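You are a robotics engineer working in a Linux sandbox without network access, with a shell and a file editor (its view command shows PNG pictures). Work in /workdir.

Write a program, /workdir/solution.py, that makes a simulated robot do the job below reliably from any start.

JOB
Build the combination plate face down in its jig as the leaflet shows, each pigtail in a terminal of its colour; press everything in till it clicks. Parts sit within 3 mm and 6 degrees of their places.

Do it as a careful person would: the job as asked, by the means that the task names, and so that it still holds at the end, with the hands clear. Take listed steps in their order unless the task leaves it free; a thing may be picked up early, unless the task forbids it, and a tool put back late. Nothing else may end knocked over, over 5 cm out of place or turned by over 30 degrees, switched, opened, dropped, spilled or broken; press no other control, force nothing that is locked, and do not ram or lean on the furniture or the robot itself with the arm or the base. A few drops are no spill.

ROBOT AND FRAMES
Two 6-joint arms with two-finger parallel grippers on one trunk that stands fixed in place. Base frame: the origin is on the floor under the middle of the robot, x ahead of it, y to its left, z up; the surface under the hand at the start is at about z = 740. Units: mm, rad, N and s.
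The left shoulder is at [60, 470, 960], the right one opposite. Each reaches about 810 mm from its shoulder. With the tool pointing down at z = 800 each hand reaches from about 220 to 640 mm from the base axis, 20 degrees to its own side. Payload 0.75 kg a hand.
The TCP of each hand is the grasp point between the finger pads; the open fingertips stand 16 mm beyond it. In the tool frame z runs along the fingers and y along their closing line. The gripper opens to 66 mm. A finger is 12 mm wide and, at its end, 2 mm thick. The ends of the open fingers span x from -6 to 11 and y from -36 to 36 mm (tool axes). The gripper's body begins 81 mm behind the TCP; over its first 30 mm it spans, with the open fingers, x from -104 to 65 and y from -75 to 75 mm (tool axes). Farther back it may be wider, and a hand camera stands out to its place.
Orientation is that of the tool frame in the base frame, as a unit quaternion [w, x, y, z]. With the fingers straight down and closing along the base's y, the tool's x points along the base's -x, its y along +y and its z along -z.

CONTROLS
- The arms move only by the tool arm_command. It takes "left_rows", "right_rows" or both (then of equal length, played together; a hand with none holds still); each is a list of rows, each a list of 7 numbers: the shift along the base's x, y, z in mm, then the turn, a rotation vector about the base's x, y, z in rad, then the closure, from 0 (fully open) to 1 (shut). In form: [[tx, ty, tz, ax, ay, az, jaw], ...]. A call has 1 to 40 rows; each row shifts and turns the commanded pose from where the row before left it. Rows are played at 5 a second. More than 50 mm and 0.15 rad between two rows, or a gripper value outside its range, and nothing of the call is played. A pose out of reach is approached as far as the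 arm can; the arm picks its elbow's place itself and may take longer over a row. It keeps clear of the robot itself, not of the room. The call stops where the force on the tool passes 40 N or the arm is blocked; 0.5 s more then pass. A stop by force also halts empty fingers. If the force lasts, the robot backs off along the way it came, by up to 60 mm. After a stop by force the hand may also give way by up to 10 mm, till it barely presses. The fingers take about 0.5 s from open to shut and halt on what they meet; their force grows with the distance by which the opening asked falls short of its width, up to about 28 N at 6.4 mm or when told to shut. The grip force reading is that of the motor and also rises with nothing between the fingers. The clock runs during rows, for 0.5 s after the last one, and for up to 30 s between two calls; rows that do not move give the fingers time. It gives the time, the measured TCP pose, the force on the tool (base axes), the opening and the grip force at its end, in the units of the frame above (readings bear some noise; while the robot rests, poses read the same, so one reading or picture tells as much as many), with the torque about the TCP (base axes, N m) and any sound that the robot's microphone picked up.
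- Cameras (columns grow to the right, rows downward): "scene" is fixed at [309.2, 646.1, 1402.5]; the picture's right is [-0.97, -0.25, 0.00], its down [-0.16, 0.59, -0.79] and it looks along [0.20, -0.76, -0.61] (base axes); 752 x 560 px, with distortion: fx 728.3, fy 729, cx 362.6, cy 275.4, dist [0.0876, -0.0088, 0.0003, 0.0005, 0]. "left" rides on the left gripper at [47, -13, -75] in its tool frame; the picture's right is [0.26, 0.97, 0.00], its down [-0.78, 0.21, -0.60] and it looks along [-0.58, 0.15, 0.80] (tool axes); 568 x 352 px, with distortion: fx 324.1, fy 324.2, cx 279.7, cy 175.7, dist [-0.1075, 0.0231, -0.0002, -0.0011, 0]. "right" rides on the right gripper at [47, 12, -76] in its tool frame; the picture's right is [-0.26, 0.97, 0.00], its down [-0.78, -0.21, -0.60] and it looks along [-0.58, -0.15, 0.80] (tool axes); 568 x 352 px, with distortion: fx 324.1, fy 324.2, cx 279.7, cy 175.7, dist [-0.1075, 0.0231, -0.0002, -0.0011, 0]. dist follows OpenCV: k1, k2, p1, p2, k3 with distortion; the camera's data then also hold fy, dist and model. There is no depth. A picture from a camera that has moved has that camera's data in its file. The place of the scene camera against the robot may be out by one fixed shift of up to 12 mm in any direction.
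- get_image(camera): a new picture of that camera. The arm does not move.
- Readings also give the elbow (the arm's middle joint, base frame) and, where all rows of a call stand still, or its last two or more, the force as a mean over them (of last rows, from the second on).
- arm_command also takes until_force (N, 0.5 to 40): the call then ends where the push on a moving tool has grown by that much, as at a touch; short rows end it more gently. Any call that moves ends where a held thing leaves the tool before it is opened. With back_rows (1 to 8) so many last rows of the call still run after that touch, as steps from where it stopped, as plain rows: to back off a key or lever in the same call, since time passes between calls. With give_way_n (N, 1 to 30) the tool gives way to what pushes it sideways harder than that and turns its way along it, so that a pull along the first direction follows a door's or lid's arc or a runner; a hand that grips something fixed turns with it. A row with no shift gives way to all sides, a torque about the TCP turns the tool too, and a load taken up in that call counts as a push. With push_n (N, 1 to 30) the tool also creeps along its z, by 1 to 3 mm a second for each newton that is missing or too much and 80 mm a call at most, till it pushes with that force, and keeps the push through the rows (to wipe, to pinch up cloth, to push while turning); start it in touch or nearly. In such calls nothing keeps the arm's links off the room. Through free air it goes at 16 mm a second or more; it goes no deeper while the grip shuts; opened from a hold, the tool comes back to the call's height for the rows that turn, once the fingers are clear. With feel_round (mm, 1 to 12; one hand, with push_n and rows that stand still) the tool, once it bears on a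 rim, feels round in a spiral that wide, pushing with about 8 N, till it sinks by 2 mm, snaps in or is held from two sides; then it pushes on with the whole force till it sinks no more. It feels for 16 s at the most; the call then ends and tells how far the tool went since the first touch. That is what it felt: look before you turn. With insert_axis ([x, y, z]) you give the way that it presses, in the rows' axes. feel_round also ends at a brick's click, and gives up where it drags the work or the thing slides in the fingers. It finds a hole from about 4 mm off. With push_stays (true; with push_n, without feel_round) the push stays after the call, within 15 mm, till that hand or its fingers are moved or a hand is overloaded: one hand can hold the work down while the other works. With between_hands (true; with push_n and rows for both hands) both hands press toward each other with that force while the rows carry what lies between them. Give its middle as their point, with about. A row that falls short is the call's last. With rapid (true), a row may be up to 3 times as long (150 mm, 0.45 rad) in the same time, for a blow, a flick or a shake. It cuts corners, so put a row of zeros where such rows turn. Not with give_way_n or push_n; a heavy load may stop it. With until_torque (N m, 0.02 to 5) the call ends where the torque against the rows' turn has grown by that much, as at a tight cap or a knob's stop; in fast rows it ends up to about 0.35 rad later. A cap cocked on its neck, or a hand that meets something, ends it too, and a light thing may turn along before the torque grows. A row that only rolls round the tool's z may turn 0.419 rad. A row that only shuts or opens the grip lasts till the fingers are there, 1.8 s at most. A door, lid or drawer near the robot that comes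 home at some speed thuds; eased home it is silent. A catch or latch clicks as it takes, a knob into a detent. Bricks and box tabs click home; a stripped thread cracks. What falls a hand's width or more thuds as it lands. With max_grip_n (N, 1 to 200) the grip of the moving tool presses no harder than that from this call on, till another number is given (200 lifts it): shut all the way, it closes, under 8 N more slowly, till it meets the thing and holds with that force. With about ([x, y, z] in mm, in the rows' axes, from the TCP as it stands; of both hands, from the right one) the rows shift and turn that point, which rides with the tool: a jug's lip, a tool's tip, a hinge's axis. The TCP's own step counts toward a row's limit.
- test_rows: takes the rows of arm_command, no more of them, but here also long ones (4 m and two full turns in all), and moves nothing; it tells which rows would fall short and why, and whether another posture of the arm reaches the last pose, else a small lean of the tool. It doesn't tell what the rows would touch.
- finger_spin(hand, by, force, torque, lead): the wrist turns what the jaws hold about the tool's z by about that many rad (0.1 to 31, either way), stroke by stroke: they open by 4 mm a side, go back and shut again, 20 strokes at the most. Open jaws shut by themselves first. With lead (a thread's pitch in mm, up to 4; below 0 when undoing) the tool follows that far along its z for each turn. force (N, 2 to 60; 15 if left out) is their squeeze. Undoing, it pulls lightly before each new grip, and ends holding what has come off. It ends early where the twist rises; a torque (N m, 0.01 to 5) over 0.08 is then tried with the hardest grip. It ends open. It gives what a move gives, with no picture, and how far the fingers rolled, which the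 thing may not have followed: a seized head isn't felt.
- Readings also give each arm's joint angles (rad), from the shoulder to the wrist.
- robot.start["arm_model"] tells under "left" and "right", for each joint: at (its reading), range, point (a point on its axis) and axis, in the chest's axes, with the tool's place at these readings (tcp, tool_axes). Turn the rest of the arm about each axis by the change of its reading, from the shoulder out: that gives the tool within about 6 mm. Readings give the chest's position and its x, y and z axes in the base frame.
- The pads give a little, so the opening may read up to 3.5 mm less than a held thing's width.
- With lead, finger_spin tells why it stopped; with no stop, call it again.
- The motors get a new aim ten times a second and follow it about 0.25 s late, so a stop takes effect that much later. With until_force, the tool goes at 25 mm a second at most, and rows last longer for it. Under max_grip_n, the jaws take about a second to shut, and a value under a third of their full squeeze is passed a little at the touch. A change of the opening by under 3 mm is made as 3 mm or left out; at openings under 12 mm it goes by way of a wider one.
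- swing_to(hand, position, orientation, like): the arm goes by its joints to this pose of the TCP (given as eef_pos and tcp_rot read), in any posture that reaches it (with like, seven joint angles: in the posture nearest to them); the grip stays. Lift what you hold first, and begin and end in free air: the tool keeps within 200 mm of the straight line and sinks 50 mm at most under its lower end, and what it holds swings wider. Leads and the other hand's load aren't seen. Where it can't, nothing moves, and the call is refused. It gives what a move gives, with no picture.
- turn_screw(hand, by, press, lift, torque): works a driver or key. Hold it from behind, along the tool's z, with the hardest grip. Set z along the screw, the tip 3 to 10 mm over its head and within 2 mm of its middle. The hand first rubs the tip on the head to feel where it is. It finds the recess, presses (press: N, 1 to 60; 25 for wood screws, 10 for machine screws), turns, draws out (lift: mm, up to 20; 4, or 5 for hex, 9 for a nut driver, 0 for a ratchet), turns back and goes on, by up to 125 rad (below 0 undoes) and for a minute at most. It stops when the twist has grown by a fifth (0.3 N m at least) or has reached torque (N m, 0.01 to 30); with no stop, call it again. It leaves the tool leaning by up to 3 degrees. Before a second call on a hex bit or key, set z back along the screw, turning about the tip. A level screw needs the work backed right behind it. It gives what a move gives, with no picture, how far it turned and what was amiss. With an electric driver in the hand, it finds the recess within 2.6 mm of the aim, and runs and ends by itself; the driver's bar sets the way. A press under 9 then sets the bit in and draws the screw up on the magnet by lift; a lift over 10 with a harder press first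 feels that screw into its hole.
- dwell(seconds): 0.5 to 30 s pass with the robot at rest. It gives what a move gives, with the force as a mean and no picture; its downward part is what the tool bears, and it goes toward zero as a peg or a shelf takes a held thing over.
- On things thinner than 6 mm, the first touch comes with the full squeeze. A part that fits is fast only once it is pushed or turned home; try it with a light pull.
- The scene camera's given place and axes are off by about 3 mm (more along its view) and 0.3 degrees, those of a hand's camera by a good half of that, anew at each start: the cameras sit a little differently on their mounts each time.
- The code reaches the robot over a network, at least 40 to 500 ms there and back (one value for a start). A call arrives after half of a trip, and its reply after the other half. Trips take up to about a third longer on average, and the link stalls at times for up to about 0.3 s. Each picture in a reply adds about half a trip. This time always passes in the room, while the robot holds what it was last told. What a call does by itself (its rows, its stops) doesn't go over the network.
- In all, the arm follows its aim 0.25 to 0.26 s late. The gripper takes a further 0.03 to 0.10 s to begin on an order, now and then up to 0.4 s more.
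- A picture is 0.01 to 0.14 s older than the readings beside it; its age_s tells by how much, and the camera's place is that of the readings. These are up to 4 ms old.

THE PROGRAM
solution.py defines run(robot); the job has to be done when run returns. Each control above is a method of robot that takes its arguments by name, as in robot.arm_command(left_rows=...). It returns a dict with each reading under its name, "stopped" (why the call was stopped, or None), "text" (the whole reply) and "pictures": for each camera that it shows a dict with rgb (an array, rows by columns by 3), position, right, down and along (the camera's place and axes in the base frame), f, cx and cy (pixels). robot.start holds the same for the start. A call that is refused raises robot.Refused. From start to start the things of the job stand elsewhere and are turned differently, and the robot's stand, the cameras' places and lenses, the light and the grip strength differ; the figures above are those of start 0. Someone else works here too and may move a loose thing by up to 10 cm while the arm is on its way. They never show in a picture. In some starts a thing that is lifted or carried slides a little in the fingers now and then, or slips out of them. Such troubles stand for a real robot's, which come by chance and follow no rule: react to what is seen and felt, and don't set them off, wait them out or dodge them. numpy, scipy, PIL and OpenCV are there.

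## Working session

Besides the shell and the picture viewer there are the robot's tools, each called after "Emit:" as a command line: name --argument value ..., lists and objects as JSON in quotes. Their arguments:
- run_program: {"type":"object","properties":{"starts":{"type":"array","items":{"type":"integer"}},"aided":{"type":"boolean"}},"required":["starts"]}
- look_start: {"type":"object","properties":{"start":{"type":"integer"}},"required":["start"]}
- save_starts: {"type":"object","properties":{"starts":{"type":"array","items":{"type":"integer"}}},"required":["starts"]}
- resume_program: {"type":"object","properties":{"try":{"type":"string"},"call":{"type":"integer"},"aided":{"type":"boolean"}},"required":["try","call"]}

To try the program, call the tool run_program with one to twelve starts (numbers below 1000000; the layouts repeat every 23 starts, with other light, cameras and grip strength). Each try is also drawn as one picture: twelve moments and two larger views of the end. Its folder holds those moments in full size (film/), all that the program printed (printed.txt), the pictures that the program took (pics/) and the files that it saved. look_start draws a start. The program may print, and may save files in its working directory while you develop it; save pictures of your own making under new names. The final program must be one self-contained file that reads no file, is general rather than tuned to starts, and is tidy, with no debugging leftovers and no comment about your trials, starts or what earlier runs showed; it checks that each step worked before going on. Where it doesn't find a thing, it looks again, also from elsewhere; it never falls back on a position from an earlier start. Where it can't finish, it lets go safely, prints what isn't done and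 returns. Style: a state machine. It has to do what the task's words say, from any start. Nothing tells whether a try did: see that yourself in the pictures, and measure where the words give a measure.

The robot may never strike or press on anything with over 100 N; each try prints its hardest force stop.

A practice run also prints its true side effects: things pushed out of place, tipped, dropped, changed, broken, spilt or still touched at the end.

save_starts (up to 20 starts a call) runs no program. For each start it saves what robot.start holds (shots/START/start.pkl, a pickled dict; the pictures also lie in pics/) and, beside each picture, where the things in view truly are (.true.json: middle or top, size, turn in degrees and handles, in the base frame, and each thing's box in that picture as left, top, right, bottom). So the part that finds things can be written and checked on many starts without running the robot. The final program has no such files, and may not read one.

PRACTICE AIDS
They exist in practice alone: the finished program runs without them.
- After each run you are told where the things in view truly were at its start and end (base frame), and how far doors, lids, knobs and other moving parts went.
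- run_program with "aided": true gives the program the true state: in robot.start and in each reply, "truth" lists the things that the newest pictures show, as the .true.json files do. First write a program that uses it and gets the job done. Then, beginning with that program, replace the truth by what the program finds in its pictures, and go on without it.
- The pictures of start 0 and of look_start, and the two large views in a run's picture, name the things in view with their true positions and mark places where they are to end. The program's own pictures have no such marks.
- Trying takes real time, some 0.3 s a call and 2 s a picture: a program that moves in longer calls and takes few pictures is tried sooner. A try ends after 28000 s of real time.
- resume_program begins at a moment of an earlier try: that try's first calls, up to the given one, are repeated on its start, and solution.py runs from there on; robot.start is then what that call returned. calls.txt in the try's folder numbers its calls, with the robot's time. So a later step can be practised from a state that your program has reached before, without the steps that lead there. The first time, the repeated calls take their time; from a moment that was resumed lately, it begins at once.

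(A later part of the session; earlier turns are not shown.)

```bash
cd /workdir && cp -r src src_050 && cat src/10_geometry.py src/20_arm.py src/30_vision.py
```

```text
import functools
import itertools
import math
from collections import Counter

import cv2
import numpy as np
from scipy import ndimage
from scipy.optimize import linear_sum_assignment
from scipy.spatial import ConvexHull
from scipy.spatial.transform import Rotation

# ---------------------------------------------------------------------------
# Geometry. Poses are 4 x 4 matrices, lengths mm, angles rad.
# ---------------------------------------------------------------------------

DEG = math.pi / 180
UP = np.array([0.0, 0.0, 1.0])
DOWN = np.diag([-1.0, 1.0, -1.0])
HALF_TURN = np.diag([-1.0, -1.0, 1.0, 1.0])
TABLE_Z = 740.0


def unit(v):
    v = np.asarray(v, float)
    return v / np.linalg.norm(v, axis=-1, keepdims=True)


def wrap(angle):
    return (angle + math.pi) % (2 * math.pi) - math.pi


def rot(vector):
    return cv2.Rodrigues(np.asarray(vector, float))[0]


def rot_x(a):
    c, s = math.cos(a), math.sin(a)
    return np.array([[1, 0, 0], [0, c, -s], [0, s, c]])


def rot_y(a):
    c, s = math.cos(a), math.sin(a)
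    return np.array([[c, 0, s], [0, 1, 0], [-s, 0, c]])


def rot_z(a):
    c, s = math.cos(a), math.sin(a)
    return np.array([[c, -s, 0], [s, c, 0], [0, 0, 1]])


def rotvec(matrix):
    return Rotation.from_matrix(matrix).as_rotvec()


def pose(position=(0, 0, 0), rotation=None):
    T = np.eye(4)
    T[:3, 3] = position
    if rotation is not None:
        T[:3, :3] = rotation
    return T


def inverse(T):
    return pose(-T[:3, :3].T @ T[:3, 3], T[:3, :3].T)


def apply(T, points):
    return np.asarray(points, float) @ T[:3, :3].T + T[:3, 3]


def shifted(T, shift):
    return pose(T[:3, 3] + shift, T[:3, :3])


def nudged(T, twist):
    """T shifted by twist[:3] and turned about its own origin by twist[3:]."""
    return pose(T[:3, 3] + twist[:3], rot(twist[3:]) @ T[:3, :3])


def difference(A, B):
    """The twist for which nudged(B, twist) is A."""
    return np.r_[A[:3, 3] - B[:3, 3], rotvec(A[:3, :3] @ B[:3, :3].T)]


def heading(vector):
    return math.atan2(vector[1], vector[0])


def tilt_of(T):
    return math.acos(np.clip(T[2, 2], -1, 1))


def levelled(T, z):
    return pose([*T[:2, 3], z], rot_z(heading(T[:3, 0])))


def straightened(T, point):
    """The pose, turned about one of its points till its steepest axis is plumb."""
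    axis = T[:3, np.argmax(np.abs(T[2, :3]))]
    turn = np.cross(axis, UP * np.sign(axis[2]))
    return nudged(T @ pose(point), np.r_[0, 0, 0, turn * np.arcsin(min(np.linalg.norm(turn), 1))
                                         / max(np.linalg.norm(turn), 1e-9)]) @ inverse(pose(point))


def box(x0, x1, y0, y1, z0, z1):
    return np.array(list(itertools.product((x0, x1), (y0, y1), (z0, z1))), float)


def mirrored(solids, *axes):
    """The solids with their mirror images across the given axes."""
    for axis in axes:
        flip = np.where(np.arange(3) == axis, -1, 1)
        solids = solids + [s * flip for s in solids]
    return solids


def circle(centre, radius, count=20):
    a = np.linspace(0, 2 * math.pi, count + 1)
    return np.asarray(centre, float) + radius * np.c_[np.cos(a), np.sin(a), 0 * a]


class Shape:
    """A rigid thing: convex solids, plus lines drawn on them.

    It holds sample points along every edge that a camera could see.
    """

    def __init__(self, solids, lines=(), spacing=2.0):
        self.solids = self.bulk = [np.asarray(s, float) for s in solids]
        self.corners = np.vstack(self.solids)
        hulls = [ConvexHull(s) for s in self.solids]
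        faces = [np.unique(h.equations.round(6), axis=0) for h in hulls]
        most = max(len(f) for f in faces)
        self.planes = np.array([np.vstack([f] + [f[:1]] * (most - len(f))) for f in faces])
        points, tangents = self._sample([e for h in hulls for e in self._creases(h)], spacing)
        real = self._is_crease(points, tangents)
        points, tangents = points[real], tangents[real]
        if len(lines):
            drawn = self._sample([e for line in lines for e in zip(line[:-1], line[1:])], spacing)
            points, tangents = np.vstack([points, drawn[0]]), np.vstack([tangents, drawn[1]])
        self.points, self.tangents = points, tangents

    @staticmethod
    def _creases(hull):
        for i, neighbours in enumerate(hull.neighbors):
            for k, j in enumerate(neighbours):
                if j > i and hull.equations[i, :3] @ hull.equations[j, :3] < 0.95:
                    yield hull.points[np.delete(hull.simplices[i], k)]

    @staticmethod
    def _sample(segments, spacing):
        points, tangents = [], []
        for a, b in segments:
            count = max(1, round(np.linalg.norm(b - a) / spacing))
            points.append(a + np.outer((np.arange(count) + 0.5) / count, b - a))
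            tangents.append(np.tile(unit(b - a), (count, 1)))
        return np.vstack(points), np.vstack(tangents)

    def _is_crease(self, points, tangents):
        u = unit(np.cross(tangents, [0.31, 0.52, 0.79]))
        v = np.cross(tangents, u)
        filled = sum(self.clearance(points + 0.2 * (math.cos(a) * u + math.sin(a) * v)) < 0
                     for a in np.arange(16) * math.pi / 8)
        return (filled != 8) & (filled != 16)

    def outline(self, eye):
        """Points and tangents of the edges that may show from this eye."""
        return self.points, self.tangents

    def clearance(self, points):
        """Roughly how far each point lies outside the shape."""
        height = np.einsum('sfk,nk->nsf', self.planes[..., :3], points) + self.planes[..., 3]
        return height.max(2).min(1)

    def hides(self, eye, points):
        """Whether the shape stands between the eye and each point."""
        rays = points - eye
        rays *= 1 - 0.4 / np.linalg.norm(rays, axis=1, keepdims=True)
        slope = np.einsum('sfk,nk->nsf', self.planes[..., :3], rays)
        height = self.planes[..., :3] @ eye + self.planes[..., 3] + 0.03
        crossing = -height / np.where(np.abs(slope) < 1e-9, 1e-9, slope)
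        enter = np.where(slope < 0, crossing, 0).max(2)
        leave = np.where(slope >= 0, crossing, 1).min(2)
        return (np.maximum(enter, 0) < np.minimum(leave, 1)).any(1)


class Rod(Shape):
    """A round rod along z, in sections (from, to, radius). Its outline depends on the eye."""

    def __init__(self, sections):
        super().__init__([np.vstack([circle((0, 0, z), 0.5 * r, 6)[:-1] for z in (z0 + 0.5, z1 - 0.5)])
                          for z0, z1, r in sections])
        self.sections = sections
        self.bulk = [np.vstack([circle((0, 0, z), r, 8)[:-1] for z in (z0, z1)]) for z0, z1, r in sections]
        self.corners = np.vstack(self.bulk)

    def outline(self, eye):
        toward = unit([eye[0], eye[1], 0])
        across = np.cross(UP, toward)
        sides = [(z0 * UP + k * r * across, z1 * UP + k * r * across) for z0, z1, r in self.sections for k in (-1, 1)]
        ends = []
        for z0, z1, r in self.sections:
            for z, outward in ((z0, -1), (z1, 1)):
                if not any(a <= z + outward * 0.1 <= b and wider > r for a, b, wider in self.sections):
                    rim = z * UP - 0.8 * r * toward * np.sign((eye[2] - z) * outward)
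                    ends.append((rim - 0.6 * r * across, rim + 0.6 * r * across))
        return [np.vstack(pair) for pair in zip(self._sample(sides, 1.5), self._sample(ends, 0.3))]


# ---------------------------------------------------------------------------
# The arms' kinematics and the hand's shape.
# ---------------------------------------------------------------------------

UPPER_ARM = np.array([59.55, 0.0, 300.0])
FOREARM = 300.0
HAND = 199.72
REACH = 599.0
JOINT_MIN = np.array([-1.2, -1.7, 0.2, -2.6, 0.2, -2.95])
JOINT_MAX = np.array([2.6, 1.16, 2.9, 2.6, 2.1, 2.95])
COMMAND_MAX = np.array([3.1, 1.215, 3.1, 3.1, 2.19, 3.04])
WRIST_TO_TOOL = rot_y(math.pi / 2)
FULL_OPENING = 66.0


class Chain:
    """Kinematics of one six-joint arm; the left one mirrors the right."""

    def __init__(self, side):
        self.sign = 1.0 if side == 'right' else -1.0
        self.shoulder = np.array([60.0, -470.0 * self.sign, 960.0])

    def links(self, q):
        """The tool's pose, the six joint axes and a point on each."""
        g = self.sign
        upper = rot_z(g * q[0]) @ rot_y(q[1])
        lower = upper @ rot_y(q[2] - math.pi / 2)
        hand = lower @ rot_x(g * q[3]) @ rot_y(q[4])
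        elbow = self.shoulder + upper @ UPPER_ARM
        wrist = elbow + lower[:, 0] * FOREARM
        tool = pose(wrist + hand[:, 0] * HAND, hand @ rot_x(g * q[5]) @ WRIST_TO_TOOL)
        axes = np.array([g * UP, upper[:, 1], upper[:, 1], g * lower[:, 0], hand[:, 1], g * hand[:, 0]])
        return tool, axes, np.array([self.shoulder, self.shoulder, elbow, wrist, wrist, wrist])

    def tool(self, q):
        return self.links(q)[0]

    def jacobian(self, q, point=None):
        """Twist of the hand, taken at a point, per unit of each joint."""
        tool, axes, points = self.links(q)
        point = tool[:3, 3] if point is None else point
        return np.vstack([np.cross(axes, point - points).T, axes.T])

    def joints(self, T):
        """Joint angles for one tool pose or a stack of them, and the wrist's distance from the shoulder."""
        wrist = T[..., :3, 3] - T[..., :3, 2] * HAND - self.shoulder
        upper, bend = np.linalg.norm(UPPER_ARM), math.atan2(UPPER_ARM[0], UPPER_ARM[2])
        distance = np.linalg.norm(wrist, axis=-1)
        d = np.clip(distance, 50.0, upper + FOREARM - 0.01)
        waist = np.arctan2(wrist[..., 1], wrist[..., 0])
        shoulder = (np.arccos(wrist[..., 2] / distance) - bend
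                    - np.arccos((upper ** 2 + d * d - FOREARM ** 2) / (2 * upper * d)))
        elbow = math.pi + bend - np.arccos((upper ** 2 + FOREARM ** 2 - d * d) / (2 * upper * FOREARM))
        lower = Rotation.from_euler('ZY', np.stack([waist, shoulder + elbow - math.pi / 2], -1).reshape(-1, 2))
        M = lower.inv().as_matrix().reshape(T[..., :3, :3].shape) @ T[..., :3, :3] @ WRIST_TO_TOOL.T
        twist, roll = np.arctan2(M[..., 1, 0], -M[..., 2, 0]), np.arctan2(M[..., 0, 1], M[..., 0, 2])
        pitch = np.arccos(np.clip(M[..., 0, 0], -1, 1))
        g = self.sign
        return np.stack([g * waist, shoulder, elbow, g * twist, pitch, g * roll], -1), distance

    def weight_torques(self, q):
        """About what torque, in N m, the arm's own weight puts on each joint."""
        tool, axes, points = self.links(q)
        masses = ((0.8, (points[1] + points[2]) / 2, 2), (0.7, (points[2] + points[3]) / 2, 3),
                  (0.9, apply(tool, [0, 0, -120]), 6))
        return sum(kg * 9.81e-3 * (np.cross(centre - points, -UP) * axes).sum(1) * (np.arange(6) < carriers)
                   for kg, centre, carriers in masses)


def finger(opening):
    """The two fingers in the tool frame, as convex solids."""
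    taper = [box(-2.3 - 0.215 * d, 7.3 + 0.228 * d, 0, 1.2 + 0.4 * d, 16 - d, 16 - d) for d in range(0, 81, 10)]
    knuckle = [(21, -41), (26, -46), (29.5, -50.7), (31, -54.8), (30, -58.5), (25, -63), (18, -67), (10, -50)]
    parts = [np.vstack(pair) for pair in zip(taper[:-1], taper[1:])]
    parts += [prism(knuckle, y, y + 9) for y in (0, 9, 18)]
    return mirrored([p + [0, opening / 2, 0] for p in parts], 1)


def surface(solids, spacing):
    """Points spread over the faces of convex solids."""
    points = []
    for solid in solids:
        for a, b, c in solid[ConvexHull(solid).simplices]:
            n = math.ceil(2 * max(np.linalg.norm([b - a, c - a, c - b], axis=1)) / spacing)
            points += [a + (b - a) * i / n + (c - a) * j / n for i in range(n + 1) for j in range(n + 1 - i)]
    points = np.array(points)
    kept = np.unique(np.round(points / spacing), axis=0, return_index=True)[1]
    return np.unique(np.vstack([points[kept]] + list(solids)), axis=0)


def prism(outline, y0, y1):
    """A solid with this outline in x and z."""
    return np.array([(x, y, z) for x, z in outline for y in (y0, y1)], float)


def finger_slice(near, far):
    """The room that one finger takes between two distances from its tip."""
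    return np.vstack([box(-np.clip(2.3 + 0.37 * d, 4.5, 27), max(10.5, 7.3 + 0.228 * d), 0, min(2 + 0.44 * d, 27),
                          16 - d, 16 - d) for d in (near, far)])


TIP = np.array([3.0, 0.0, 16.0])
TIP_HALF_WIDTH = 7.5
FINGERTIP = [finger_slice(0, 14), finger_slice(14, 30)]
FINGER_BACK = [finger_slice(30, 56),
               prism([(-24, -40), (21, -40), (30, -53), (30, -58), (18, -75), (-18, -75), (-27, -55)], 0, 27)]
HAND_BODY = [box(-18, 18, -74, 74, -100, -75), box(-40, 34, -36, 36, -235, -95),
             prism([(-104, -93), (-62, -112), (-40, -112), (-40, -134), (-75, -140), (-113, -117)], -22, 22),
             prism([(30, -84), (52, -70), (64, -82), (53, -94), (30, -94)], -24, 24)]
HAND_POINTS = [surface(FINGERTIP, 3), surface(FINGER_BACK, 6), surface(HAND_BODY, 8)]


def hand_solids(opening):
    return HAND_BODY + mirrored([solid + [0, opening / 2, 0] for solid in FINGERTIP + FINGER_BACK], 1)


def hand_points(opening):
    """Points on the fingertips, and on the rest of a hand with this opening."""
    tips, backs = (np.vstack(mirrored([points + [0, opening / 2, 0]], 1)) for points in HAND_POINTS[:2])
    return tips, np.vstack([backs, HAND_POINTS[2]])


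# ---------------------------------------------------------------------------
# Pictures, and fitting a shape's edges to them.
# ---------------------------------------------------------------------------

OPPONENT = np.array([[0.33, 0.34, 0.33], [0.9, -0.9, 0.0], [0.35, 0.35, -0.7]], np.float32)
GRADIENT_STEPS = 32


def sample(image, uv):
    """The image, interpolated at an array of pixel positions."""
    uv = np.asarray(uv, np.float32)
    flat = uv.reshape(-1, 2)
    flat = np.vstack([flat, np.zeros((-len(flat) % 256, 2), np.float32)]).reshape(-1, 256, 2)
    values = cv2.remap(image, flat, None, cv2.INTER_LINEAR, borderMode=cv2.BORDER_REPLICATE)
    values = values.reshape((-1,) + image.shape[2:])[:uv.size // 2]
    return values.reshape(uv.shape[:-1] + image.shape[2:])


class View:
    """One picture, with its camera's lens and pose."""

    def __init__(self, picture):
        self.rgb = np.asarray(picture['rgb'], np.uint8)
        self.focal = np.array([picture['f'], picture.get('fy', picture['f'])])
        self.centre = np.array([picture['cx'], picture['cy']])
        self.dist = np.array(picture.get('dist', [0] * 5), float)
        axes = np.array([picture['right'], picture['down'], picture['along']], float).T
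        self.T = pose(picture['position'], Rotation.from_matrix(axes).as_matrix())
        self.size = np.array(self.rgb.shape[1::-1])
        self.free = np.zeros(self.rgb.shape[:2], np.uint8)
        self.free[3:-3, 3:-3] = 1
        level = np.percentile(self.rgb[::4, ::4, 1], 70)
        smooth = cv2.GaussianBlur(self.rgb.astype(np.float32), (0, 0), 0.7) @ OPPONENT.T * (150 / max(level, 30))
        self.dx, self.dy = (np.rint(cv2.Sobel(smooth, -1, *order, scale=GRADIENT_STEPS / 8)).astype(np.int16)
                            for order in ((1, 0), (0, 1)))

    def tones(self, blur=1.0):
        """For each pixel its brightness, redness and blueness, as logarithms."""
        r, g, b = np.moveaxis(np.log(cv2.GaussianBlur(self.rgb.astype(np.float32), (0, 0), blur) + 4), -1, 0)
        return np.stack([g, r - g, b - g], -1)

    def pixels(self, local):
        """Pixel positions of points given in the camera's frame."""
        xy = local[..., :2] / np.maximum(local[..., 2:], 1.0)
        xy = np.clip(xy, -3, 3)
        k1, k2, p1, p2, k3 = self.dist
        x, y = xy[..., 0], xy[..., 1]
        r2 = np.minimum(x * x + y * y, 2.0)
        radial = 1 + r2 * (k1 + r2 * (k2 + r2 * k3))
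        bent = np.stack([x * radial + 2 * p1 * x * y + p2 * (r2 + 2 * x * x),
                         y * radial + 2 * p2 * x * y + p1 * (r2 + 2 * y * y)], -1)
        return bent * self.focal + self.centre

    def project(self, points):
        return self.pixels(apply(inverse(self.T), points))

    def rays(self, uv):
        K = np.array([[self.focal[0], 0, self.centre[0]], [0, self.focal[1], self.centre[1]], [0, 0, 1]])
        xy = cv2.undistortPoints(np.asarray(uv, float).reshape(-1, 1, 2), K, self.dist).reshape(-1, 2)
        return unit(np.c_[xy, np.ones(len(xy))]) @ self.T[:3, :3].T

    def on_level(self, uv, z):
        rays = self.rays(uv)
        return self.T[:3, 3] + rays * ((z - self.T[2, 3]) / np.minimum(rays[:, 2:], -1e-3))

    def is_free(self, uv):
        ij = np.clip(np.rint(uv), 0, self.size - 1).astype(int)
        return self.free[ij[..., 1], ij[..., 0]] > 0

    def silhouette(self, solids, T):
        mask = np.zeros_like(self.free)
        to_camera = inverse(self.T) @ T
        for solid in solids:
            local = apply(to_camera, solid)
            if local[:, 2].min() > 5:
                outline = cv2.convexHull(np.rint(self.pixels(local) * 8).astype(np.int32))
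                cv2.fillConvexPoly(mask, outline, 1, shift=3)
        return mask

    def cover(self, solids, T, margin=3):
        """Leave out the pixels behind these solids."""
        kernel = np.ones((2 * margin + 1,) * 2, np.uint8)
        self.free[cv2.dilate(self.silhouette(solids, T), kernel) > 0] = 0

    def contrast(self, uv, normals):
        """Strength of an edge across the given normals, per pixel."""
        across = sample(self.dx, uv) * normals[..., :1] + sample(self.dy, uv) * normals[..., 1:]
        return np.linalg.norm(across, axis=-1) * self.is_free(uv) / GRADIENT_STEPS


class Edges:
    """The edge points of a shape that one view can see."""

    def __init__(self, view, shape, T, others=()):
        self.view = view
        eye = view.T[:3, 3]
        points, tangents = shape.outline(apply(inverse(T), eye))
        world = apply(T, points)
        seen = view.is_free(view.project(world)) & (apply(inverse(view.T), world)[:, 2] > 20)
        for other, place in [(shape, T)] + list(others):
            into = inverse(place)
            seen[seen] = ~other.hides(apply(into, eye), apply(into, world[seen]))
        self.points, self.tangents = points[seen], tangents[seen]

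    def __len__(self):
        return len(self.points)

    def project(self, T):
        """Pixel positions, normals, and how many pixels of edge each point stands for."""
        local = inverse(self.view.T) @ T
        uv = self.view.pixels(apply(local, self.points))
        along = self.view.pixels(apply(local, self.points + self.tangents)) - uv
        length = np.linalg.norm(along, axis=1) + 1e-9
        return uv, along[:, ::-1] * [1, -1] / length[:, None], np.minimum(length / 2, 1.0)

    def best_shift(self, T, reach):
        """The shift of the picture, within reach pixels, that puts the most contrast on the edges, and its merit."""
        uv, normals, weight = self.project(T)
        every = slice(None, None, max(1, len(uv) // 250))
        uv, normals, weight = uv[every], normals[every], weight[every]
        steps = np.arange(-reach, reach + 0.1, 1.0 if reach < 10 else 1.5)
        shifts = np.stack(np.meshgrid(steps, steps), -1).reshape(-1, 2)
        contrast = self.view.contrast(uv + shifts[:, None], normals[None])
        merit = (contrast / (contrast + 6)) @ weight / weight.sum() * (1 - 0.08 * (shifts ** 2).sum(1) / reach ** 2)
        return shifts[np.argmax(merit)], merit.max()

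    def match(self, T, reach):
        """For each point: offset to the nearest strong edge along its normal, and a weight."""
        uv, normals, weight = self.project(T)
        steps = np.arange(-reach - 0.5, reach + 0.6, 0.5)
        probes = uv[:, None] + steps[:, None] * normals[:, None]
        side = normals[:, None, ::-1] * [1, -1]
        contrast = sum(self.view.contrast(probes + k * side, normals[:, None]) for k in (-1, 0, 1)) / 3
        left, mid, right = contrast[:, :-2], contrast[:, 1:-1], contrast[:, 2:]
        peak = (mid >= left) & (mid > right) & (np.minimum(left, right) > 0)
        strength = np.where(peak, mid ** 2 / (mid ** 2 + 25), 0)
        best = np.argmax(strength * np.exp(-(steps[1:-1] / reach) ** 2), 1)
        left, mid, right, strength = (a[np.arange(len(uv)), best] for a in (left, mid, right, strength))
        fine = np.clip(0.25 * (right - left) / np.maximum(2 * mid - left - right, 1e-6), -0.25, 0.25)
        return steps[1:-1][best] + fine, strength, weight, normals

    def slopes(self, T, normals):
        """Pixels moved along the normals per unit of each component of a twist of T."""
        into = inverse(self.view.T)
        arms = self.points @ T[:3, :3].T
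        local = apply(into, arms + T[:3, 3])
        uv = self.view.pixels(local)
        moved = [((self.view.pixels(local + 0.1 * axis) - uv) * normals).sum(1) * 10 for axis in into[:3, :3].T]
        linear = np.stack(moved, 1)
        return np.hstack([linear, np.cross(arms, linear)])


class Fit:
    """A pose found in pictures: its information matrix and the share of edges that agree."""

    def __init__(self, T, information, support, count):
        self.T, self.information, self.support, self.count = T, information, support, count


def spread(shift, turn, height=None, yaw=None):
    """Information matrix of a pose that is known to about so many mm and degrees."""
    sigma = [shift, shift, height or shift, turn * DEG, turn * DEG, (yaw or turn) * DEG]
    return np.diag(1 / np.square(sigma))


def fit_shape(views, shape, guess, prior, others=(), reaches=(5, 3.5, 2.5, 2, 1.5, 1.5)):
    """Refine the pose of a shape by its edges, starting from guess and held near it by prior."""
    T = guess
    information, support, count = np.zeros((6, 6)), 0.0, 0.0
    for step, reach in enumerate(reaches):
        if step % 2 == 0:
            seen = [e for e in (Edges(v, shape, T, others) for v in views) if len(e) >= 5]
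        if not seen:
            return Fit(T, np.zeros((6, 6)), 0.0, 0.0)
        matches = [e.match(T, reach) for e in seen]
        J = np.vstack([e.slopes(T, m[3]) for e, m in zip(seen, matches)])
        offset, strength, weight = (np.concatenate([m[k] for m in matches]) for k in range(3))
        twist = np.zeros(6)
        for scale in (reach, reach / 2, reach / 3):
            miss = offset - J @ twist
            trust = strength * weight / (1 + (miss / scale) ** 2) ** 2
            information = J.T @ (J * trust[:, None])
            twist = np.linalg.solve(information + prior, J.T @ (trust * offset) - prior @ difference(T, guess))
        T = nudged(T, twist)
        count = weight.sum()
        support = (strength * weight * (np.abs(offset - J @ twist) < 1.0)).sum() / count
    return Fit(T, information, support, count)


def search_shape(views, shape, guesses, prior, reach, others=(), kept=5):
    """Fits of a shape, best first, from rough guesses that may be out by reach mm."""
    ranked = []
    for T in guesses:
        H, g, score = prior.copy(), np.zeros(6), 0.0
        for view in views:
            edges = Edges(view, shape, T, others)
            if len(edges) >= 10:
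                shift, merit = edges.best_shift(T, reach * view.focal[0] / np.linalg.norm(view.T[:3, 3] - T[:3, 3]))
                normals = edges.project(T)[1]
                J = edges.slopes(T, normals)[:, :3]
                H[:3, :3] += J.T @ J / 50
                g[:3] += J.T @ (normals @ shift) / 50
                score += merit
        ranked.append((score, nudged(T, np.linalg.solve(H, g))))
    ranked.sort(key=lambda entry: -entry[0])
    fits = [fit_shape(views, shape, T, prior, others, (8, 6, 4, 3, 2, 2, 1.5, 1.5)) for _, T in ranked[:kept]]
    return sorted(fits, key=lambda fit: -fit.support)
```

```bash
cd /workdir && cat src/32_colours.py src/35_shapes.py
```

```text
# ---------------------------------------------------------------------------
# Colours, and maps of the table made from them.
# ---------------------------------------------------------------------------

CELL = 2
MAP_ORIGIN = np.array([100, -700])
MAP_SIZE = (860, 1400)
GRID = np.moveaxis(np.mgrid[:MAP_SIZE[0]:CELL, :MAP_SIZE[1]:CELL], 0, -1) + MAP_ORIGIN
WORK_AREA = (np.abs(GRID[..., 0] - 470) < 260) & (np.abs(GRID[..., 1]) < 500)
TABLE, WOOD, DARK, PALE = range(4)


def from_above(view, image, z, region=np.s_[:, :]):
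    """An image of this view laid on the map at a level, and where the view sees that level."""
    cells = GRID[region]
    local = apply(inverse(view.T), np.concatenate([cells, np.full(cells.shape[:2] + (1,), z)], -1))
    uv = view.pixels(local)
    return sample(image, uv), view.is_free(uv) & (local[..., 2] > 0.5 * np.linalg.norm(local, axis=-1))


def table_tone(view):
    """The tone of the table in this view: that of its commonest greenish hue."""
    values, seen = from_above(view, view.tones(), TABLE_Z)
    values = values[seen & WORK_AREA & (values[..., 1] < 0) & (values[..., 0] > 3.6)]
    if len(values) < 100:
        return np.array([5.0, -0.15, -0.07])
    centre = np.median(values, 0)
    for _ in range(5):
        near = np.linalg.norm(values[:, 1:] - centre[1:], axis=1)
        centre = np.median(values[near <= np.percentile(near, 40)], 0)
    return centre


def surfaces(view):
    """For each pixel, how much it looks like the table, wood, something dark or something pale."""
    light, red, blue = np.moveaxis(view.tones() - table_tone(view), -1, 0)
    dark = light < -0.85
    wood = (red > 0.25) & (red - blue > 0.55) & (red < 1.2) & (light > -1.6)
    table = (np.hypot(red, blue) < 0.09) & ~dark & (light < 0.45)
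    other = ~(table | wood)
    return np.stack([table, wood, other & (light < -0.55), other & ~dark], -1).astype(np.float32)


def disc(radius):
    return cv2.getStructuringElement(cv2.MORPH_ELLIPSE, (2 * round(radius) + 1,) * 2)


def rectangles(layers, yaw):
    """A kernel on the map's grid from nested rectangles (half width, half length, weight), outermost first."""
    radius = math.ceil(math.hypot(*layers[0][:2]) / CELL)
    offsets = np.moveaxis(np.mgrid[-radius:radius + 1, -radius:radius + 1], 0, -1) * CELL @ rot_z(yaw)[:2, :2]
    ring = sum((np.abs(offsets) <= layer[:2]).all(-1).astype(int) for layer in layers)
    return sum((ring == k + 1) * layer[2] / (ring == k + 1).sum() for k, layer in enumerate(layers)).astype(np.float32)


def best_places(evidence, layers, yaws, count, apart=40):
    """Where nested rectangles match a map best: (score, pose on the table), best first."""
    scores = np.array([cv2.filter2D(evidence, -1, rectangles(layers, yaw), borderType=cv2.BORDER_CONSTANT)
                       for yaw in yaws])
    best, places = np.where(WORK_AREA, scores.max(0), -np.inf), []
    for _ in range(count):
        i, j = np.unravel_index(np.argmax(best), best.shape)
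        places.append((best[i, j], pose([*GRID[i, j], TABLE_Z], rot_z(yaws[np.argmax(scores[:, i, j])]))))
        best[np.linalg.norm(GRID - GRID[i, j], axis=-1) < apart] = -np.inf
    return places


# ---------------------------------------------------------------------------
# The things of the job, each in its own frame, and the ways to hold them.
# ---------------------------------------------------------------------------

JIG_TOP = TABLE_Z + 17.5
BLOCK_TOP = TABLE_Z + 22
TRAY_FLOOR, TRAY_RAIL = TABLE_Z + 5, TABLE_Z + 13
HOLE_DEPTH = 12.0
BLOCK_HOLES = np.array([(x, y, 0.0) for x in (18, -18) for y in (48, 16, -16, -48)])
WIRE_LENGTH, WIRE_RADIUS, BARE_END = 76.0, 1.75, 11.0
PLATE_FLOOR = 2.0
MODULE_HEIGHT = 34.0
TERMINAL_DEPTH = 13.0

# What the leaflet shows from above: the y of each module's slot in the frame, and the x of each of its terminals.
SLOTS = {'socket': 23.7, 'switch': 0.0, 'bell push': -23.7}
TERMINALS = {'socket': {'blue': 13, 'green': 0, 'red': -13},
             'switch': {'black': 10, 'brown': -10},
             'bell push': {'yellow': 10, 'white': -10}}


def jig_shape():
    """Origin: the middle of the board's top; y along its length."""
    section = [(0, 0), (10, 0), (10, 9.7), (2.3, 9.7), (0, 4.5)]
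    side = np.array([(40.1 + u, y, z) for u, z in section for y in (30, 54)])
    end = np.array([(x, 59.75 + u, z) for u, z in section for x in (-22, 22)])
    return Shape([box(-62, 62, -85, 85, -16, 0)] + mirrored([side], 0, 1) + mirrored([end], 1),
                 mirrored([circle((52, 77, 2.4), 3.5, 12)], 0, 1))


def plate_shape():
    """Origin: the middle of its face; y along its length."""
    sides = [box(23.3, 39.5, -59, 59, 0, PLATE_FLOOR), box(37.3, 39.5, -59, 59, 0, 8.7)]
    ends = [box(-39.5, 39.5, 36.1, 59, 0, PLATE_FLOOR), box(-39.5, 39.5, 56.8, 59, 0, 8.7)]
    return Shape(mirrored(sides, 0) + mirrored(ends, 1))


def frame_shape():
    """Origin: the middle of its flat side; y along its length."""
    def collar(inner, outer):
        return [(inner, 0), (outer, 0), (outer, 15.8), (inner + 1.3, 15.8), (inner, 12.8)]

    sides = [box(22.7, 36.5, -56, 56, 0, 2.5), box(35.3, 36.5, -56, 56, 0, 5.2),
             np.array([(x, y, z) for x, z in collar(22.7, 26.5) for y in (-38.5, 38.5)])]
    ends = [box(-36.5, 36.5, 35.1, 56, 0, 2.5), box(-36.5, 36.5, 54.8, 56, 0, 5.2), box(-23, 23, 11.5, 12.3, 0, 14),
            np.array([(x, y, z) for y, z in collar(35.1, 38.5) for x in (-23, 23)])]
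    return Shape(mirrored(sides, 0) + mirrored(ends, 1), mirrored([circle((22, 48.9, 2.5), 3.3, 10)], 0, 1))


def module_shape(terminals=()):
    """Origin: the middle of its face; x along its length, z toward the terminals."""
    body = np.array([(s * x, y, z) for x, z in ((21.1, 0), (22.6, 1.5), (22.6, 18))
                     for s in (-1, 1) for y in (-10.6, 10.6)])
    return Shape([body, box(-25.5, 25.5, -10.6, 10.6, 17.8, 20.3), box(-20.1, 20.1, -10.5, 10.5, 20, MODULE_HEIGHT)],
                 [circle((x, 0, MODULE_HEIGHT), radius, 16) for x in terminals for radius in (3.35, 5.8)], 1.5)


JIG = jig_shape()
BLOCK = Shape([box(-36, 36, -64, 64, -22, 0)], [circle(hole, 3.2, 8) for hole in BLOCK_HOLES])
NAMED_MODULES = {name: module_shape(terminals.values()) for name, terminals in TERMINALS.items()}
X_AXIS, Y_AXIS, _ = np.eye(3)


class Grip:
    """A pose of the tool on a part, and the point that it closes on, in the part's frame."""

    def __init__(self, T, centre, width, opening, fits, cost, slack=3.5):
        self.T, self.centre, self.width, self.opening = T, tuple(centre), width, opening
        self.fits, self.cost, self.slack = fits, cost, slack

    @property
    def shallow(self):
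        """Whether only a corner of the fingertips gets as far as the centre."""
        return (apply(self.T, TIP) - self.centre) @ self.T[:3, 2] < 0.1

    def holds(self, reading):
        return max(self.width - self.slack - 1, 0.6) < reading < self.width + self.slack


def grips(centre, closing, up, width, leans, depth, side=99.0, spare=7.0, fits=-1, cost=0.0, most=8.0):
    """Grips that close on centre, leaning from up about the closing line, each both ways round.

    The fingertips go as far past the centre as depth (against up) and side allow.
    Those that lean by no more than fits degrees serve to fit the part.
    """
    found = []
    for lean in leans:
        sine, cosine = abs(math.sin(lean * DEG)), abs(math.cos(lean * DEG))
        past = min((depth - TIP_HALF_WIDTH * sine) / max(cosine, 1e-3),
                   (side - TIP_HALF_WIDTH * cosine) / max(sine, 1e-3), most)
        along = -rot(closing * lean * DEG) @ up
        for y in (closing, -closing):
            R = np.c_[np.cross(y, along), y, along]
            T = pose(centre + along * past - R @ TIP, R)
            found.append(Grip(T, centre, width, min(width + 2 * spare, FULL_OPENING), abs(lean) <= fits, cost))
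    return found


class Kind:
    """A kind of part: its shape, its grips, and the ways it rests on a table (poses with the table at z = 0)."""

    def __init__(self, shape, holds, rests):
        self.shape, self.grips = shape, holds
        self.centre = (shape.corners.min(0) + shape.corners.max(0)) / 2
        self.radius = np.linalg.norm(shape.corners - self.centre, axis=1).max()
        self.points = surface(shape.bulk, 5)
        turned = [pose(rotation=R) @ pose(-self.centre) for R in rests]
        self.rests = [shifted(T, -apply(T, shape.corners)[:, 2].min() * UP) for T in turned]


def plate_kind():
    holds = []
    for s in (-1, 1):
        for y, cost in ((0, 0.0), (-24, 1.0), (24, 1.0)):
            holds += grips([s * 38.4, y, 6], X_AXIS, UP, 2.2, range(-55, 56, 5), 3.4, fits=45, cost=cost)
        holds += grips([0, s * 57.9, 6], Y_AXIS, UP, 2.2, range(-50, 51, 5), 3.4, fits=45, cost=1.5)
    return Kind(plate_shape(), holds, [np.eye(3)])


def collar_grips(y, cost):
    return grips([0, y, 12], X_AXIS, UP, 53, range(-55, 56, 5), 6.2, spare=6, fits=45, cost=cost)


def frame_kind():
    holds = list(CENTRE_GRIPS)
    for s in (-1, 1):
        holds += collar_grips(s * 28, 0.8)
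        holds += grips([0, s * 36.8, 12], Y_AXIS, UP, 3.4, range(-40, 41, 5), 6.2, fits=40, cost=1.0)
    return Kind(frame_shape(), holds, [np.eye(3)])


def module_kind():
    holds = grips([0, 0, 28.6], X_AXIS, UP, 40, range(-90, 91, 5), 7.0, 8.5, fits=45)
    holds += grips([0, 0, 8], X_AXIS, -UP, 45, range(-90, 91, 10), 8.5, 8.5, cost=0.3)
    for s in (-1, 1):
        flat, leans = s * Y_AXIS, range(-50, 51, 5)
        holds += grips([0, 0, 17], UP, flat, MODULE_HEIGHT, leans, 8.5, spare=9, cost=0.3)
        holds += grips([0, 0, 17], Y_AXIS, s * UP, 21, range(-90, 91, 15), 12, spare=9, cost=0.3)
        holds += grips([s * 12, 0, 17], Y_AXIS, s * X_AXIS, 21, range(-45, 46, 15), 12, spare=9, cost=0.5)
        for x in (-10, 0, 10):
            holds += grips([x, s * 3, 17], UP, flat, MODULE_HEIGHT, leans, 8.5, spare=10, cost=1.5, most=0)
        holds += grips([0, s * 3, 28.6], X_AXIS, flat, 40, range(0, s * 51, s * 5), 8.5, spare=10, cost=1.5, most=0)
        holds += grips([0, s * 3, 9], X_AXIS, flat, 45, range(0, -s * 51, -s * 5), 8.5, spare=10, cost=1.5, most=0)
    return Kind(module_shape(), holds, [rot_x(a * DEG) for a in (0, 90, -90, 180)] + [rot_y(90 * DEG)])


def wire_kind():
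    """Origin: the end that goes into the terminal; z along it. The shallow grips are for one that has fallen."""
    shape = Rod([(0, BARE_END, 1.05), (BARE_END, WIRE_LENGTH - BARE_END, WIRE_RADIUS),
                 (WIRE_LENGTH - BARE_END, WIRE_LENGTH, 1.05)])
    holds = []
    for aside, height, past, cost in ((0, 42, 8, 0.0), (0, 50, 8, 0.15),
                                      (2.5, 50, 6, 0.3), (2.5, 58, 6, 0.45), (2.5, 62, 5, 1.0)):
        holds += grips([aside, 0, height], Y_AXIS, UP, 3.5, range(0, 56, 5), 12, spare=5.5, fits=55, cost=cost,
                       most=past)
    for height, spare, fits, cost in ((43, 5.5, 55, 2.0), (55, 5.5, 55, 2.0), (62, 5.5, -1, 2.5), (72, 3.0, -1, 4.0)):
        holds += grips([0, 0, height], Y_AXIS, UP, 3.5, range(45, 91, 5), 12, 0.0, spare=spare, fits=fits, cost=cost)
    return Kind(shape, holds, [rot_y(-90 * DEG)])


CENTRE_GRIPS = collar_grips(0, 0.0) + collar_grips(-12, 0.3) + collar_grips(12, 0.3)
PLATE, FRAME, MODULE, WIRE = plate_kind(), frame_kind(), module_kind(), wire_kind()


def skew_grips(kind):
    """Sets of grips that turn the part into line as they close: (pivot, grips, greatest skew in degrees)."""
    if kind is MODULE:
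        return [(kind.centre, [Grip(g.T, g.centre, g.width, FULL_OPENING, False, g.cost, 16) for g in kind.grips], 45)]
    walls = [grip for grip in kind.grips if grip.width < 5 and kind is not WIRE]
    return [(centre, list(group), 30) for centre, group in itertools.groupby(walls, lambda grip: grip.centre)]
```

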